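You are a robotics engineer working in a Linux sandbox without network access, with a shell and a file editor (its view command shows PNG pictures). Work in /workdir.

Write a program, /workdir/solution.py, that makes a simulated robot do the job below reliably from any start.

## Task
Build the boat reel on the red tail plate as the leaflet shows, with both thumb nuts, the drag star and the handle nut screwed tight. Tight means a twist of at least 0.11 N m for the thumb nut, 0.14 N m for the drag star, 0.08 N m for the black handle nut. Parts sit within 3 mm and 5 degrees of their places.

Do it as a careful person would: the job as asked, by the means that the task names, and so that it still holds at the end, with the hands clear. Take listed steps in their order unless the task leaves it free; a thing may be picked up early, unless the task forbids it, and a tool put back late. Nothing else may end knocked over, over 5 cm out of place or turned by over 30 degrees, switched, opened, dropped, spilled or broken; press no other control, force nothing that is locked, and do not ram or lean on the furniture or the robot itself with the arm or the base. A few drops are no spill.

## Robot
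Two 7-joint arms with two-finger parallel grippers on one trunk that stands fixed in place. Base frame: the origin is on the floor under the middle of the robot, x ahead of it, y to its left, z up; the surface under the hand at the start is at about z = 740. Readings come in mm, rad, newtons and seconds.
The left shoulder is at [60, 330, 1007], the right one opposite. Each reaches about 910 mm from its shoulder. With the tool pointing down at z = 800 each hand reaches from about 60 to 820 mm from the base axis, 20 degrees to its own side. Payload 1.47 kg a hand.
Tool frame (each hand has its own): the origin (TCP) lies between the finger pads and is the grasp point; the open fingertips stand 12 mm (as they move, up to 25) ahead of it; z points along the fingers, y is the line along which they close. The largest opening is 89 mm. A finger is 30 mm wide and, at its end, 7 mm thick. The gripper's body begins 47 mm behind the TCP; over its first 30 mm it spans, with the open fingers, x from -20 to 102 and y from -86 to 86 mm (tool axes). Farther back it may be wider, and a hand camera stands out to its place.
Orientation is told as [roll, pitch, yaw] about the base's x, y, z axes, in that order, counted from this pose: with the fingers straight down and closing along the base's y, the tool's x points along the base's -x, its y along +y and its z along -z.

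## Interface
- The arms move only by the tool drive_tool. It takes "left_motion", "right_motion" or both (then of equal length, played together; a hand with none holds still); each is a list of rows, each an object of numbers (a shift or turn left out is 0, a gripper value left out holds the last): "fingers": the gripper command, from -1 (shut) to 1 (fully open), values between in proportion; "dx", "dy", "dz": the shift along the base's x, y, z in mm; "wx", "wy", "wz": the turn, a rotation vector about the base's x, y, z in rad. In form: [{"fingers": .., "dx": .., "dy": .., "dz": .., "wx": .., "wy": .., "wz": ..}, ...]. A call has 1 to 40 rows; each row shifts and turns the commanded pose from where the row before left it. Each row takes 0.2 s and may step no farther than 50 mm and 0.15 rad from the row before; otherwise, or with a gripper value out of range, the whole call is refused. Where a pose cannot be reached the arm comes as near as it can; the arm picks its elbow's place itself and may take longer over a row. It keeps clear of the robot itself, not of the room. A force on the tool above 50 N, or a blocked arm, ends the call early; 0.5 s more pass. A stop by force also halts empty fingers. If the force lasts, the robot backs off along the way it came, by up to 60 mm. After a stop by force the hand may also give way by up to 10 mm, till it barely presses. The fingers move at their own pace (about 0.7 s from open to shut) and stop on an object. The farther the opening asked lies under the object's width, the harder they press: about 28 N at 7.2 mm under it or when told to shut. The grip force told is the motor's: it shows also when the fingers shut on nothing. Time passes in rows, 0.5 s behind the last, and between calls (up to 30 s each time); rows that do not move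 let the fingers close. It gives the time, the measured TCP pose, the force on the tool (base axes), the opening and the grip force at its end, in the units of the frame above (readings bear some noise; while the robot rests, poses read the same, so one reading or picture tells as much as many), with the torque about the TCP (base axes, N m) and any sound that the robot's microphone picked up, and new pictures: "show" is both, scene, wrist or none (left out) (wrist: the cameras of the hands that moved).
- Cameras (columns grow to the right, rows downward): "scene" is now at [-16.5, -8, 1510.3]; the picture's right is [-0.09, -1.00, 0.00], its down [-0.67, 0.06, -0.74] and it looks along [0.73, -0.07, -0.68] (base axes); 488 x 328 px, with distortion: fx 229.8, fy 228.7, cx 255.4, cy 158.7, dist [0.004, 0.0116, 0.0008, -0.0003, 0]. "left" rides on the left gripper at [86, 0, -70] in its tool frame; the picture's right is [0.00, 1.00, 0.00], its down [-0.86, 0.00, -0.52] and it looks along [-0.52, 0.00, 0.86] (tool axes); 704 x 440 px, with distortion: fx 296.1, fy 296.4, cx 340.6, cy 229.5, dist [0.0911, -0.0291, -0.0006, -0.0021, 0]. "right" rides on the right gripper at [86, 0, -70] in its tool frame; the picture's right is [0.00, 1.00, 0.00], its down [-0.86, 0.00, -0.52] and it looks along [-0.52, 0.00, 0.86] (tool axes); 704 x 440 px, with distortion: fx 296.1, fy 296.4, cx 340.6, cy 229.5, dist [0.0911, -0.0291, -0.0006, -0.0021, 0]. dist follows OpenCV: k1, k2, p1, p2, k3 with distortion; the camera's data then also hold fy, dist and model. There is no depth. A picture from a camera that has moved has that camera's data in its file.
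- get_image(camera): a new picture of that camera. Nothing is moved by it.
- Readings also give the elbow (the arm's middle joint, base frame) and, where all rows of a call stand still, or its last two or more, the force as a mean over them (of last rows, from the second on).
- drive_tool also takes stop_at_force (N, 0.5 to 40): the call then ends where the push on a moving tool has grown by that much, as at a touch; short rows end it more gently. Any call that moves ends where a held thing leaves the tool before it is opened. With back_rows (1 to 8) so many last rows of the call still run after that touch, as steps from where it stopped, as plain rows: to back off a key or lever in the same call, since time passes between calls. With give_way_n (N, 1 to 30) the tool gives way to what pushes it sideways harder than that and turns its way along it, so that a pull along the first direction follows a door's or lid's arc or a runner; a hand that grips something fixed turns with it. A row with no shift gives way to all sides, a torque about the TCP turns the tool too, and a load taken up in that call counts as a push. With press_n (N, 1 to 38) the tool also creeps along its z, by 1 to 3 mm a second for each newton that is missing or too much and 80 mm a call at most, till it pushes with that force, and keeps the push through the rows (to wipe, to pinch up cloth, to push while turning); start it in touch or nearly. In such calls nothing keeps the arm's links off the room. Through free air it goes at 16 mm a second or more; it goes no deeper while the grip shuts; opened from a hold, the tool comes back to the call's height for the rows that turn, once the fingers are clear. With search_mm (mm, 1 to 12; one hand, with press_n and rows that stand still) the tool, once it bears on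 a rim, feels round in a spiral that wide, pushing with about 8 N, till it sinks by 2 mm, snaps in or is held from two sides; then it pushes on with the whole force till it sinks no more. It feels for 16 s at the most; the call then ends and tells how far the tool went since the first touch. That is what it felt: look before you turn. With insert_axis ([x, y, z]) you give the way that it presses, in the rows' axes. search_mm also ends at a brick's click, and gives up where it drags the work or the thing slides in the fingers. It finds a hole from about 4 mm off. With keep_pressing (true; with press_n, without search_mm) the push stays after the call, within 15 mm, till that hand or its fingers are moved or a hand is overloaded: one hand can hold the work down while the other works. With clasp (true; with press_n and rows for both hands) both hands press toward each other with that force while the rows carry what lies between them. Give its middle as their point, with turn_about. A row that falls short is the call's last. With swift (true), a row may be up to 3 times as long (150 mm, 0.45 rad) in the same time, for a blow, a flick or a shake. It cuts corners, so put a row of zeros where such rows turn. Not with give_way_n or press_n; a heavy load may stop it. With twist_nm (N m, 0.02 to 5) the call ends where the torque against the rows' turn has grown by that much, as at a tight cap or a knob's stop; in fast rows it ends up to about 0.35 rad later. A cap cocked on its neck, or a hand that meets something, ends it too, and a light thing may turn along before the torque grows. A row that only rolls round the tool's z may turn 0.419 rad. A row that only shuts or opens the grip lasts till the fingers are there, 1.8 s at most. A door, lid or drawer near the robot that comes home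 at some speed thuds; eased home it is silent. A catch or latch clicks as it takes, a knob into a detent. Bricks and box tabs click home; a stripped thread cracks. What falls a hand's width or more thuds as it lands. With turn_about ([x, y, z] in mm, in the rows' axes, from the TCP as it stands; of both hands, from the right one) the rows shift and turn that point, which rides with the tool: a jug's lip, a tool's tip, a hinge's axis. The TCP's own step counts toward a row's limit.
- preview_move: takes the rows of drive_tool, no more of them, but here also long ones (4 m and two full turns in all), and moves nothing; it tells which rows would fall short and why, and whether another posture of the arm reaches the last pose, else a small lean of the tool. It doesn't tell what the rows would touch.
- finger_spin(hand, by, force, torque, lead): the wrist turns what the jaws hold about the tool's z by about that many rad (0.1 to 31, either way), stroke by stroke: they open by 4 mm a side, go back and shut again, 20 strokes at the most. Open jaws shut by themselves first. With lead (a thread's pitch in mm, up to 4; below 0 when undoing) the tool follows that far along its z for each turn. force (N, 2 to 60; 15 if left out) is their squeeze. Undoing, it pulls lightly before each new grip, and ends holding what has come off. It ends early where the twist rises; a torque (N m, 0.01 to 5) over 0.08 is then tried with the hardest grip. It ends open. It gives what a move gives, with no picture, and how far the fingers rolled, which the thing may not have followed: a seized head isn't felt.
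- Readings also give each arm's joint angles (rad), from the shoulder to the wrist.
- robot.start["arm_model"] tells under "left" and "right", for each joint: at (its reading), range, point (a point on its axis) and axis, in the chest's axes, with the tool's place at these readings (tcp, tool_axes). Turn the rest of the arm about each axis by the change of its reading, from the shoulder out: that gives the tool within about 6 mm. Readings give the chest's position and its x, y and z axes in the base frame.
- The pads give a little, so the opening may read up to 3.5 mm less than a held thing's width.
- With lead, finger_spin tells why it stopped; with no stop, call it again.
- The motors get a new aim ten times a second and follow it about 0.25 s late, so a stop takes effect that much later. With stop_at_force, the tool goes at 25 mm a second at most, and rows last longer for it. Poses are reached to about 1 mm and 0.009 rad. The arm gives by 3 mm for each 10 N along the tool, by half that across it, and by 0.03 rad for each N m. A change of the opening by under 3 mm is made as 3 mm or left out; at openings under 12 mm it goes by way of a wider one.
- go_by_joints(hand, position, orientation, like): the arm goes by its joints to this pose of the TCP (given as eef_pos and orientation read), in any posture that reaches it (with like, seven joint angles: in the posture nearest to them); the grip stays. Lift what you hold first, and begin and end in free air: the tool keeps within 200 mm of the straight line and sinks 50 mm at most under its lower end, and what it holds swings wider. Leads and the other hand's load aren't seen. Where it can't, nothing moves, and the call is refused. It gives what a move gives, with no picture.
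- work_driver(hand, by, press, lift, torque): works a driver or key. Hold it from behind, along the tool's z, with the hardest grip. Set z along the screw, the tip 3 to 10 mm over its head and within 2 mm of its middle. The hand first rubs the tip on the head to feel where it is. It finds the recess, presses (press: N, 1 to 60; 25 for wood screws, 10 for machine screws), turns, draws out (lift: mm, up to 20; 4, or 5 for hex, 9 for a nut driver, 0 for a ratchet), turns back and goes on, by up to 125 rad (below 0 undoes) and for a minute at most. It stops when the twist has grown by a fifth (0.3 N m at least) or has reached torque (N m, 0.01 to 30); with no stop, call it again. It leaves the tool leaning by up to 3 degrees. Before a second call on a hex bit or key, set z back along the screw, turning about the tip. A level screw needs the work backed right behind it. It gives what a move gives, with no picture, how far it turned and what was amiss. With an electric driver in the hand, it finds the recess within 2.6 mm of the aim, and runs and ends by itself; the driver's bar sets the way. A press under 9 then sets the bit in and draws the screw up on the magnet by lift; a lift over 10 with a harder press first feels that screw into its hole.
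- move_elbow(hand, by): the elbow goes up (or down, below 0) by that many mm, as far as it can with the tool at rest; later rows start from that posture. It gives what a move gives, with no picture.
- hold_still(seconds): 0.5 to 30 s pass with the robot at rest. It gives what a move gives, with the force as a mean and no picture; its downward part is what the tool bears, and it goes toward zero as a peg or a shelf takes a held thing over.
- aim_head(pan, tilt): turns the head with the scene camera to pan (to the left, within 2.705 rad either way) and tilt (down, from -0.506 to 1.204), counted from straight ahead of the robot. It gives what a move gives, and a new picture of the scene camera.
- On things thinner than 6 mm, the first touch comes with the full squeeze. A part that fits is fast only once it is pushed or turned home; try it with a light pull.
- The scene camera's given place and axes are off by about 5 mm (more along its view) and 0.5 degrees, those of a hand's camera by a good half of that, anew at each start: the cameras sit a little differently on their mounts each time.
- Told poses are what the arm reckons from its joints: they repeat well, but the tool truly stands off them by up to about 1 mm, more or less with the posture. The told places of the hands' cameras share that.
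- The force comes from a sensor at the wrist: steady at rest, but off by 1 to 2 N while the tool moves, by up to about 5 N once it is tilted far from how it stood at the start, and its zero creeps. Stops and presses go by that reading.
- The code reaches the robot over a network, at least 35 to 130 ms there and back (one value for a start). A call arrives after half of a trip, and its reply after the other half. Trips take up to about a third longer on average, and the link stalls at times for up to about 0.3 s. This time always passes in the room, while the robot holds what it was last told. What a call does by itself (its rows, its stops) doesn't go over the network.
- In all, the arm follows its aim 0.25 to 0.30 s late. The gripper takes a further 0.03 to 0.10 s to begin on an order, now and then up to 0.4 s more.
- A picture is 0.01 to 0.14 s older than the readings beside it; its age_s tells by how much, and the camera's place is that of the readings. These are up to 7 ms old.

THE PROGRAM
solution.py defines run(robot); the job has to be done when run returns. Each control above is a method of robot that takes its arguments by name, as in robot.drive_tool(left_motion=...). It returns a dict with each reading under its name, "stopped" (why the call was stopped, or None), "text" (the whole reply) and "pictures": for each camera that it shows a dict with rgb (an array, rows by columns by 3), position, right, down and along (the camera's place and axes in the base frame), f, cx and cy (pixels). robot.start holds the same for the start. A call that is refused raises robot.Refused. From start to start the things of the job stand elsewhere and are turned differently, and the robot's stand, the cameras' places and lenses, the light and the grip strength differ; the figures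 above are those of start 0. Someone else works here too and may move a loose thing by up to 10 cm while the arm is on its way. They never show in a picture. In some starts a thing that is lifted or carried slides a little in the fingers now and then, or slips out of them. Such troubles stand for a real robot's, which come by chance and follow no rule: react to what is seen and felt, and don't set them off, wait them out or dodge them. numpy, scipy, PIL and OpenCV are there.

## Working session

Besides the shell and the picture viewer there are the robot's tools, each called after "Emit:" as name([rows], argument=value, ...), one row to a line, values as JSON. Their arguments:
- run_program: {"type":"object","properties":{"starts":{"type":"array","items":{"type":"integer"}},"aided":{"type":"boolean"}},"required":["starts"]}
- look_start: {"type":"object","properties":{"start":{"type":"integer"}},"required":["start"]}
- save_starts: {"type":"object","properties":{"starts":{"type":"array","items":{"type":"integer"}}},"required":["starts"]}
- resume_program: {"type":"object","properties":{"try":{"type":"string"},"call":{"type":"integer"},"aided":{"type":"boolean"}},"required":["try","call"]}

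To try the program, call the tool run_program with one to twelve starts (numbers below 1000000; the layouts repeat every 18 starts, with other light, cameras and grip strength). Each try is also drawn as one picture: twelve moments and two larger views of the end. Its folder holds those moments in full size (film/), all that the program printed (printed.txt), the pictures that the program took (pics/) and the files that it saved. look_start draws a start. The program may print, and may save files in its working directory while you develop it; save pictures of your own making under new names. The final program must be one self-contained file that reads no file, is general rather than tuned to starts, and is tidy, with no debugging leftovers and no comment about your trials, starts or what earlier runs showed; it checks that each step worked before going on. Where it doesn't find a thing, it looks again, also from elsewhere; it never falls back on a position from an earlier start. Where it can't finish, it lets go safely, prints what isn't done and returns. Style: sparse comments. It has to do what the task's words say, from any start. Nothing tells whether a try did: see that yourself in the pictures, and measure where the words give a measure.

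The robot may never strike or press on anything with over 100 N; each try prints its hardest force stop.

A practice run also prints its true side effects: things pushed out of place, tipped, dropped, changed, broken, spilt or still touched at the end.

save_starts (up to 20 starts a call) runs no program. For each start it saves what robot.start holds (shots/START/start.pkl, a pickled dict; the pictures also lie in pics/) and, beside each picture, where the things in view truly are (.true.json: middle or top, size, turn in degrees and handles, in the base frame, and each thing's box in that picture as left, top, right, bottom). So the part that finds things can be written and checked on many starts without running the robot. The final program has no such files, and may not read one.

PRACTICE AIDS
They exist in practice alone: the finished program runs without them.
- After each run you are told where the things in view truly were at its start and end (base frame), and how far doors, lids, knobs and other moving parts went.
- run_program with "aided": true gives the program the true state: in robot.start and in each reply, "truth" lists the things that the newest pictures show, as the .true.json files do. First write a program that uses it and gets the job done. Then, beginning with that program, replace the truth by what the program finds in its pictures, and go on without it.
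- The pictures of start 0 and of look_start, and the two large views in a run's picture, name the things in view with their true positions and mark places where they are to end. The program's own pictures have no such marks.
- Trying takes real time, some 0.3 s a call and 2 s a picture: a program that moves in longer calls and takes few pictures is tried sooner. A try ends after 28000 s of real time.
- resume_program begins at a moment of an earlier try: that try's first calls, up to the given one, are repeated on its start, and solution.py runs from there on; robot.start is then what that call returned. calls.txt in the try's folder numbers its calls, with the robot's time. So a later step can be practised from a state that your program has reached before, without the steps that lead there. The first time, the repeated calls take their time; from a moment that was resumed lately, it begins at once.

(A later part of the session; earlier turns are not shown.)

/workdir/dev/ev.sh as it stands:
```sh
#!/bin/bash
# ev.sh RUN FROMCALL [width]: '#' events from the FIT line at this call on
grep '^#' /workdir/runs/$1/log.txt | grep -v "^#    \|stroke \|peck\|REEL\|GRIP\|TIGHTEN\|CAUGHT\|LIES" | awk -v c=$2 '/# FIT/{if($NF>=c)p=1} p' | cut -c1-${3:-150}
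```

```bash
cd /workdir; dev/ev.sh 030_start110 0 175 | head -50; grep -h "LIES" runs/030_*/log.txt | awk '!s[$0]++' | cut -c1-120 | awk '{k=$3$4; if(k!=p && p!="") print l; p=k; l=$0} END{print l}'
```

```text
# FIT spool call 25
# INSPECT 1s spool True [623.5 202.2 773.3] t0 y161 TRUE d[-0.5 -2.2 -0.3] t0 y15 z752
# PLAN 15s spool left  c3.3 [624 202 804 ln0 sp504 ro0.1] [640 1 825 ln0 sp594 ro-0.5] goal z773 t0 tipz 31.0
# PICK True
# INSERT True h4.4
# HEIGHT 0.3251605273098903 [640.8 0.6 786.8] t0 y135 TRUE d[0.2 0.4 0.2] t0 y-34 z766
# FIT foot call 40
# INSPECT 2s foot True [751.2 205.3 759.7] t89 y-89 TRUE d[-0.2 -0.3 0.3] t90 y91 z752
# PLAN 3s foot left PARK c12.6 [737 205 782 ln13 sp560 ro0.3] [455 -8 771 ln12 sp432 ro-1.5] goal z752 t90 tipz 30.5
# PICK True
# INSPECT 2s foot True [450.4 -19.5 747.7] t90 y-22 TRUE d[-0.4 -0.5 0.3] t90 y-22 z740
# PLAN 5s foot left PARK c3.6 [457 -3 769 ln48 sp442 ro-2.2] [442 -40 780 ln42 sp546 ro-0.8] goal z740 t0 tipz 23.0
# PICK True
# INSPECT 2s foot True [464.9 13.3 747.6] t89 y-20 TRUE d[0.1 -0.3 0.4] t90 y-20 z740
# PLAN 2s foot right  c13.6 [473 37 768 ln29 sp592 ro0.4] [641 18 848 ln60 sp537 ro2.0] goal z801 t0 tipz 35.5
# PICK True
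# INDUCED DROP foot 12 mm before
# GO FAILED [641 18 872 ln60 sp535 ro1.9] -0.58 1.04 1.30 1.67 -0.14 0.68 -1.17
# INSERT False h148.9
# INSPECT 6s foot False [508.2 103.9 747.9] t89 y175 TRUE d[-1.2 -0.9 1.1] t90 y-112 z740
# INSPECT 2s foot True [507.8 103.8 747.8] t90 y-4 TRUE d[-0.8 -0.8 1.2] t90 y-112 z740
# PLAN 3s foot left PARK c15.3 [509 128 768 ln6 sp426 ro-1.1] [433 -3 768 ln6 sp450 ro-0.1] goal z745 t90 tipz -4.5
# PICK True
# INSPECT 2s foot True [450.5 -20.6 747.8] t89 y44 TRUE d[-0.5 -0.4 1.2] t90 y-149 z740
# PLAN 3s foot left PARK c14.9 [469 -39 765 ln1 sp471 ro-0.1] [468 -38 765 ln0 sp474 ro-0.1] goal z745 t90 tipz 48.0
# PICK True
# INSPECT 2s foot True [450.0 -19.3 747.3] t89 y45 TRUE d[-1.0 0.3 1.7] t90 y-148 z740
# PLAN 3s foot left PARK c15.5 [433 -2 767 ln5 sp447 ro-0.0] [433 -3 768 ln6 sp450 ro-0.1] goal z745 t90 tipz -4.5
# PICK True
# INSPECT 1s foot True [449.8 -19.7 747.4] t89 y45 TRUE d[-0.8 -0.3 1.6] t90 y-148 z740
# PLAN 3s foot right PARK c15.5 [468 -38 765 ln1 sp427 ro-1.4] [468 -2 765 ln0 sp448 ro0.1] goal z745 t90 tipz 48.0
# PICK True
# INSPECT 2s foot True [449.3 -22.2 747.1] t89 y136 TRUE d[-0.3 0.2 1.9] t90 y-58 z740
# PLAN 3s foot left PARK c15.5 [466 -6 768 ln7 sp452 ro-1.5] [433 -3 768 ln6 sp451 ro-0.1] goal z745 t90 tipz 48.0
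# PICK True
# INSPECT 2s foot True [451.1 -20.5 747.7] t89 y45 TRUE d[-0.1 -0.5 1.3] t90 y31 z740
# PLAN 3s foot right PARK c15.6 [470 -39 765 ln1 sp427 ro-1.4] [469 -1 765 ln0 sp449 ro0.1] goal z745 t90 tipz -4.5
# PICK True
# INSPECT 2s foot True [450.9 -20.5 747.9] t90 y135 TRUE d[-0.9 -0.5 1.1] t90 y121 z740
# PLAN 3s foot left PARK c15.5 [434 -38 765 ln0 sp448 ro-1.6] [467 -37 765 ln0 sp472 ro-0.1] goal z745 t90 tipz -2.0
# PICK True
# INSPECT 2s foot True [450.6 -20.1 747.5] t90 y-136 TRUE d[-0.6 0.1 1.5] t90 y-149 z740
# PLAN 3s foot left PARK c15.0 [434 -3 768 ln6 sp453 ro-0.1] [433 -3 768 ln6 sp451 ro-0.1] goal z745 t90 tipz 48.0
# PICK True
# INSPECT 2s foot True [450.7 -19.5 747.4] t89 y45 TRUE d[-0.7 -0.5 1.6] t90 y-149 z740
# PLAN 3s foot right PARK c15.3 [434 -3 767 ln5 sp422 ro-1.4] [433 -37 768 ln6 sp425 ro0.1] goal z745 t90 tipz 48.0
# PICK True
# INSPECT 2s foot True [451.1 -20.4 747.6] t90 y-45 TRUE d[-0.1 -0.6 1.4] t90 y-58 z740
# PLAN 3s foot left PARK c15.3 [433 -39 765 ln0 sp447 ro-1.6] [468 -38 765 ln0 sp474 ro-0.1] goal z745 t90 tipz 48.0
# PICK True
# LIES foot [([507.0, 103.0, 749.0], 90)]
# LIES foot [([450.0, -21.0, 749.0], 90)]
# LIES foot [([449.0, -22.0, 749.0], 90)]
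# LIES foot [([451.0, -21.0, 749.0], 90)]
# LIES foot [([450.0, -20.0, 749.0], 90)]
# LIES foot [([452.0, -21.0, 749.0], 90)]
# LIES foot [([451.0, -20.0, 749.0], 90)]
# LIES pillar [([568.0, 104.0, 746.0], 90), ([764.0, 42.0, 762.0], 0)]
# LIES pillar [([450.0, 19.0, 746.0], 90), ([764.0, 42.0, 762.0], 0)]
# LIES pillar [([679.0, 1.0, 788.0], 180), ([764.0, 42.0, 762.0], 0)]
# LIES bridge plate [([640.0, 0.0, 845.0], 0)]
# LIES drag washer [([641.0, -23.0, 824.0], 0)]
# LIES thumb nut [([680.0, -1.0, 839.0], 0), ([602.0, 1.0, 839.0], 0)]
# LIES drag star [([638.0, -23.0, 850.0], 180)]
# LIES spool [([682.0, 174.0, 781.0], 90)]
# LIES spool [([689.0, -50.0, 787.0], 0)]
# LIES pillar [([728.0, -50.0, 788.0], 0), ([650.0, -50.0, 788.0], 180)]
# LIES pinion [([691.0, -22.0, 820.0], 0)]
# LIES spool [([569.0, 27.0, 773.0], 150)]
# LIES spool [([590.0, -49.0, 787.0], 180)]
# LIES pillar [([537.0, 12.0, 774.0], 0), ([629.0, -49.0, 788.0], 0)]
# LIES pillar [([552.0, -49.0, 788.0], 0), ([629.0, -49.0, 788.0], 0)]
# LIES pinion [([825.0, 223.0, 747.0], 90)]
# LIES pinion [([451.0, -3.0, 747.0], 90)]
# LIES pinion [([450.0, -1.0, 747.0], 90)]
# LIES pinion [([452.0, -8.0, 747.0], 90)]
# LIES pinion [([443.0, -5.0, 747.0], 90)]
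# LIES pinion [([445.0, 3.0, 746.0], 0)]
# LIES pinion [([591.0, -50.0, 820.0], 0)]
# LIES spacer [([465.0, -128.0, 750.0], 105)]
# LIES spacer [([436.0, -1.0, 750.0], 0)]
# LIES spacer [([591.0, -72.0, 836.0], 0)]
# LIES thumb nut [([630.0, -50.0, 839.0], 0), ([552.0, -50.0, 839.0], 180)]
# LIES crank [([458.0, -135.0, 750.0], 81)]
# LIES foot [([580.0, 100.0, 760.0], 90)]
# LIES foot [([420.0, 1.0, 762.0], 0)]
# LIES foot [([509.0, 36.0, 754.0], 94)]
# LIES foot [([421.0, -158.0, 748.0], 90)]
# LIES foot [([589.0, -13.0, 788.0], 180)]
# LIES bridge plate [([393.0, 0.0, 774.0], 0)]
# LIES foot [([594.0, 43.0, 756.0], 87)]
# LIES foot [([397.0, 21.0, 748.0], 90)]
# LIES foot [([393.0, 37.0, 748.0], 90)]
# LIES foot [([590.0, -12.0, 788.0], 180)]
# LIES pillar [([628.0, -49.0, 788.0], 0), ([551.0, -48.0, 788.0], 0)]
# LIES main gear [([590.0, -72.0, 818.0], 180)]
# LIES spacer [([552.0, -55.0, 844.0], 44)]
# LIES spool [([566.0, 296.0, 780.0], 90)]
# LIES spool [([590.0, 101.0, 787.0], 0)]
# LIES pillar [([580.0, 242.0, 758.0], 90), ([474.0, 208.0, 762.0], 0)]
# LIES pillar [([629.0, 102.0, 788.0], 0), ([474.0, 208.0, 762.0], 0)]
# LIES bridge plate [([590.0, 101.0, 845.0], 0)]
# LIES drag washer [([488.0, -188.0, 741.0], 0)]
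# LIES spool [([550.0, 19.0, 767.0], 14)]
# LIES spool [([689.0, 50.0, 787.0], 0)]
# LIES pillar [([743.0, 84.0, 774.0], 0), ([782.0, 122.0, 762.0], 0)]
# LIES pillar [([729.0, 51.0, 788.0], 0), ([782.0, 122.0, 762.0], 0)]
# LIES pinion [([685.0, 82.0, 820.0], 0)]
# LIES pillar [([488.0, 144.0, 762.0], 0), ([689.0, 70.0, 774.0], 0)]
# LIES pillar [([689.0, 70.0, 774.0], 0)]
# LIES pillar [([488.0, 144.0, 762.0], 0), ([630.0, -49.0, 788.0], 0)]
# LIES bridge plate [([590.0, -50.0, 845.0], 0)]
# LIES main gear [([590.0, -74.0, 818.0], 180)]
# LIES side cover [([591.0, -49.0, 829.0], 0)]
# LIES thumb nut [([630.0, -51.0, 839.0], 0), ([552.0, -49.0, 839.0], 0)]
# LIES handle nut [([591.0, -72.0, 884.0], 0)]
# LIES spool [([472.0, -41.0, 761.0], 180)]
# LIES spool [([640.0, -100.0, 787.0], 180)]
# LIES pillar [([292.0, 293.0, 746.0], 90), ([679.0, -100.0, 788.0], 0)]
# LIES pillar [([679.0, -100.0, 788.0], 0)]
# LIES pillar [([292.0, 293.0, 746.0], 90)]
# LIES pillar [([506.0, 11.0, 746.0], 90)]
# LIES pillar [([513.0, 1.0, 746.0], 90), ([679.0, -100.0, 788.0], 0)]
# LIES pillar [([602.0, -99.0, 788.0], 0), ([679.0, -100.0, 788.0], 0)]
# LIES main gear [([641.0, -122.0, 818.0], 0)]
# LIES spacer [([607.0, -189.0, 749.0], 105)]
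# LIES spacer [([612.0, -188.0, 749.0], 105)]
```

```bash
cd /workdir; grep -n "INSPECT 2s foot True \[450.5" -B6 runs/030_start110/log.txt | cut -c1-120 | head; grep -n "INSPECT 2s foot True \[450.4" -B4 runs/030_start110/log.txt | cut -c1-120 | head; grep -n "INSPECT 1s crank True \[459.3 -135.6 750.4" -B5 runs/030_start119/log.txt | cut -c1-120; grep -n "INSPECT 1s drag washer True \[452.7" -B4 runs/030_start124/log.txt | cut -c1-100; echo; grep -n "FIT drag washer" -A60 runs/030_start112/log.txt | cut -c1-150 | grep -v "swift\|stop_at_force': 5" | sed -n 8,60p
```

```text
142-95 300.6 foot   l[432.7 -4.1 768.6|0.002 -0.106 2.354] F[0.0 0.6 -0.1] M[-0.08 0.02 0.01] w56.0 g0 
143-96 302.8 foot   l[436.5 -7.7 823.3|0.002 -0.106 2.354] F[-0.1 0.7 0.0] M[-0.10 -0.01 0.01] w56.0 g0 
144-# LIES foot [([450.0, -21.0, 749.0], 90)]
145-97 304.8 foot  {'swift': True} l[465.3 -37.8 808.9|0.148 -0.008 2.430] F[-0.1 0.8 -0.2] M[-0.12 -0.01 0.01] w88.7 g0
146-98 307.3 foot  {'swift': True} l[419.9 4.4 842.0|-0.117 -0.166 0.982] F[-0.6 0.7 0.8] M[-0.11 -0.05 -0.03] w88.7 g0 
147-99 310.9 foot  {'swift': True} l[422.6 48.6 826.4|0.635 0.023 2.833] F[0.2 1.0 -0.2] M[-0.14 0.04 0.00] w88.7 g0 
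148:# INSPECT 2s foot True [450.5 -20.6 747.8] t89 y44 TRUE d[-0.5 -0.4 1.2] t90 y-149 z740
84-53 180.2 foot   l[459.2 2.8 824.0|0.000 0.213 1.182] F[0.0 0.6 -0.2] M[-0.10 0.02 0.02] w56.3 g0 
85-54 182.7 foot  {'swift': True} l[462.8 -28.4 828.4|-0.002 -0.126 2.613] F[-0.4 0.7 -0.2] M[-0.10 -0.04 0.02] w88.7 g0
86-55 184.9 foot  {'swift': True} l[368.2 -21.8 824.2|-0.616 0.129 2.307] F[-0.6 1.9 2.5] M[-0.35 0.13 -0.17] w88.7 g0 
87-56 188.3 foot  {'swift': True} l[432.5 20.3 845.7|0.215 -0.318 -2.585] F[0.3 0.4 -0.4] M[-0.07 0.06 0.01] w88.7 g0 
88:# INSPECT 2s foot True [450.4 -19.5 747.7] t90 y-22 TRUE d[-0.4 -0.5 0.3] t90 y-22 z740
1580-1109 2479.8 crank  {'swift': True} l[539.9 460.3 980.2|0.000 0.000 -3.136] F[0.4 -1.2 -0.4] M[0.17 0.04 0.00] w88.7
1581-1110 2484.6 crank  {'swift': True} r[483.9 -151.4 836.8|-0.274 0.040 -2.065] F[0.1 -0.8 -1.1] M[0.16 0.07 -0.01] w8
1582-1111 2486.5 crank  {'swift': True} r[440.4 -144.3 859.5|0.192 -0.263 -1.346] F[0.3 -0.8 -1.7] M[0.05 -0.01 0.08] w8
1583-1112 2489.3 crank  {'swift': True} r[539.7 -460.0 980.8|0.000 0.002 3.140] F[0.1 -0.5 -1.6] M[0.07 0.02 0.03] w88.7
1584-1113 2492.8 crank  {'swift': True} l[457.4 -161.3 837.1|0.051 0.108 1.660] F[0.1 -0.4 0.0] M[0.05 0.01 -0.01] w88.7
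1585:# INSPECT 1s crank True [459.3 -135.6 750.4] t81 y-139 TRUE d[-1.3 0.6 -0.4] t81 y-150 z737
323-204 623.0 drag_washer  {'swift': True} r[531.1 104.9 900.0|0.435 -0.613 -0.981] F[-0.4 -0.2 1.2]
324-# HEIGHT None [459.7 -188.2 745.9] t2 y109 TRUE d[-5.7 -7.8 -4.9] t0 y-40 z740
325-205 628.0 drag_washer  {'swift': True} r[454.7 -194.9 808.7|-0.290 -0.073 -2.929] F[0.4 -0.4 0.8
326-206 631.1 drag_washer  {'swift': True} r[412.9 -213.1 820.2|0.440 -0.213 -2.030] F[-0.3 -0.7 0.8
327:# INSPECT 1s drag washer True [452.7 -195.4 741.4] t0 y153 TRUE d[1.3 -0.6 -0.4] t0 y-40 z740

394-# INDUCED DROP drag washer 21 mm before
396-261 739.6 drag_washer   l[633.4 -39.3 925.8|-0.005 0.087 1.972] F[-0.2 0.1 0.1] M[0.00 -0.05 0.02] w0.0 g20 
397-# GO FAILED [641 -20 909 ln5 sp605 ro-0.8] 0.67 0.75 -0.18 1.10 0.18 1.22 -0.69
398-# INSERT False h82.0
399-262 740.8 drag_washer   l[633.3 -39.3 926.8|-0.005 0.087 1.972] F[0.0 0.0 0.1] M[0.01 -0.01 0.02] w36.1 g0 
400-263 742.2 drag_washer   l[633.1 -38.8 956.0|-0.005 0.087 1.974] F[-0.1 -0.1 0.0] M[0.02 -0.02 0.02] w36.1 g0 
401-# LIES drag washer [([615.0, -119.0, 753.0], 0)]
406-# INSPECT 5s drag washer False [615.7 -118.4 753.4] t0 y155 TRUE d[-0.7 -0.6 -0.4] t0 y26 z752
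409-# INSPECT 1s drag washer True [615.6 -118.4 753.4] t0 y157 TRUE d[-0.6 -0.6 -0.4] t0 y26 z752
410-# PLAN 2s drag washer right  c3.9 [613 -120 778 ln0 sp516 ro0.2] [641 -26 850 ln0 sp587 ro0.8] goal z824 t0 tipz 1.0
413-272 773.6 drag_washer  {'stop_at_force': 4} r[613.7 -119.6 776.7|-0.002 -0.002 -2.559] F[0.0 0.8 -0.3] M[-0.11 0.01 0.00] w39.2 g0 
414-273 774.8 drag_washer   r[613.9 -119.7 779.1|0.000 0.000 -2.555] F[-0.1 -0.1 2.5] M[-0.07 0.03 0.00] w0.0 g22 
415-274 775.7 drag_washer   r[613.6 -119.8 777.2|0.000 0.000 -2.554] F[-0.3 0.9 -0.4] M[-0.12 -0.04 0.00] w38.7 g0 
416-275 777.7 drag_washer   r[613.9 -119.9 833.5|0.000 0.001 -2.554] F[-0.4 0.6 -0.6] M[-0.08 -0.05 0.00] w38.7 g0 
417-# PICK False
419-# LIES drag washer [([604.0, -95.0, 741.0], 0)]
421-# INSPECT 1s drag washer True [605.3 -94.9 741.4] t0 y-116 TRUE d[-1.3 -0.1 -0.4] t0 y38 z740
422-# PLAN 2s drag washer right  c6.7 [606 -91 767 ln5 sp509 ro-2.0] [642 -27 851 ln5 sp598 ro1.0] goal z824 t0 tipz 2.0
425-280 793.3 drag_washer  {'stop_at_force': 4} r[605.2 -93.9 777.1|0.000 -0.086 1.428] F[-0.6 1.0 0.5] M[-0.16 -0.01 -0.01] w39.2 g0 ["stopped in row
426-281 794.9 drag_washer   r[604.0 -98.1 821.3|0.000 -0.085 1.429] F[-0.1 0.8 -0.6] M[-0.10 0.00 0.00] w39.2 g0 
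427-# PICK False
430-# INSPECT 1s drag washer True [604.9 -95.0 741.4] t0 y93 TRUE d[-0.9 -0.0 -0.4] t0 y38 z740
431-# PLAN NONE
```

```bash
cd /workdir; python3 dev/crop.py c1 50 030_start110:96-99:450.5,-20.6,748 030_start110:53-56:450.4,-19.5,748 030_start119:1109-1114:459,-135,750; python3 dev/crop.py c2 22 030_start124:205-207:453,-196,741 030_start124:189-192:541,-39.5,759;  grep -n "FIT drag washer" -A110 runs/030_start112/log.txt | cut -c1-150 | grep -v "swift\|stop_at_force': 5" | sed -n 42,75p
```

```text
464-# LIES drag washer [([448.0, 1.0, 741.0], 0)]
467-# INSPECT 1s drag washer True [448.4 0.4 741.4] t0 y49 TRUE d[-0.4 0.6 -0.4] t0 y90 z740
468-# PLAN 2s drag washer left  c4.3 [448 0 766 ln0 sp433 ro-0.3] [642 -23 850 ln0 sp611 ro-0.8] goal z824 t0 tipz 1.0
471-316 900.2 drag_washer  {'stop_at_force': 4} l[449.6 -0.5 766.7|0.000 0.000 2.110] F[-0.3 0.0 0.2] M[0.01 -0.05 0.03] w38.7 g0 
472-317 901.2 drag_washer   l[449.6 -0.5 765.6|0.000 0.000 2.119] F[-0.2 0.0 0.2] M[0.01 -0.04 0.03] w26.8 g27 
473-318 903.4 drag_washer   l[449.5 -0.1 801.2|0.000 0.000 2.119] F[0.0 0.1 -0.1] M[0.00 -0.01 0.03] w26.8 g28 
474-# PICK True
476-# GRIP moved -0.3 0.5 -0.0 0.0 -0.0 -0.0 e0.73 n59 [643.2 -22.6 888.5] t0 y-75 TRUE d[-1.2 0.6 1.5] t0 y73 z888
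477-# REEL [641.9 0.2 751.4] y-0.4 TRUE 640 0 y0 z752
478-320 907.4 drag_washer   l[641.9 -24.8 913.9|-0.002 0.002 1.831] F[-0.1 -0.1 0.2] M[0.02 -0.02 0.03] w26.8 g28 
479-321 908.2 drag_washer   l[641.8 -24.9 911.9|-0.001 0.002 1.822] F[-0.1 0.1 -0.1] M[-0.01 -0.02 0.03] w26.8 g28 
480-322 916.8 drag_washer  {'stop_at_force': 3.5} l[642.1 -24.8 864.4|-0.001 0.002 1.822] F[-0.1 -0.1 0.1] M[0.02 -0.03 0.03] w26.8 g28 
481-323 920.0 drag_washer  {'stop_at_force': 3.5} l[642.2 -24.8 848.2|-0.001 0.002 1.822] F[-0.1 0.0 0.1] M[0.00 -0.03 0.03] w26.8 g28 
482-# peck h0.1 at 0.7 -0.7 F -0.1 0.0 0.1 
483-# INSERT True h0.1
484-324 921.0 drag_washer   l[642.2 -24.8 848.1|-0.001 0.002 1.822] F[-0.1 0.1 0.2] M[-0.01 -0.03 0.03] w35.6 g0 
485-325 923.2 drag_washer   l[641.8 -24.6 904.7|-0.001 0.002 1.822] F[0.0 0.1 -0.2] M[-0.01 -0.01 0.03] w35.6 g0 
486-# LIES drag washer [([641.0, -23.0, 824.0], 0)]
487-# HEIGHT -1.1057446081160833 [641.7 -22.8 822.8] t0 y-76 TRUE d[-0.7 -0.2 1.2] t0 y72 z822
488-# FIT spacer call 325
493-# INSPECT 1s spacer True [545.8 -275.8 754.4] t30 y-30 TRUE d[-0.8 0.8 0.6] t31 y-118 z738
```

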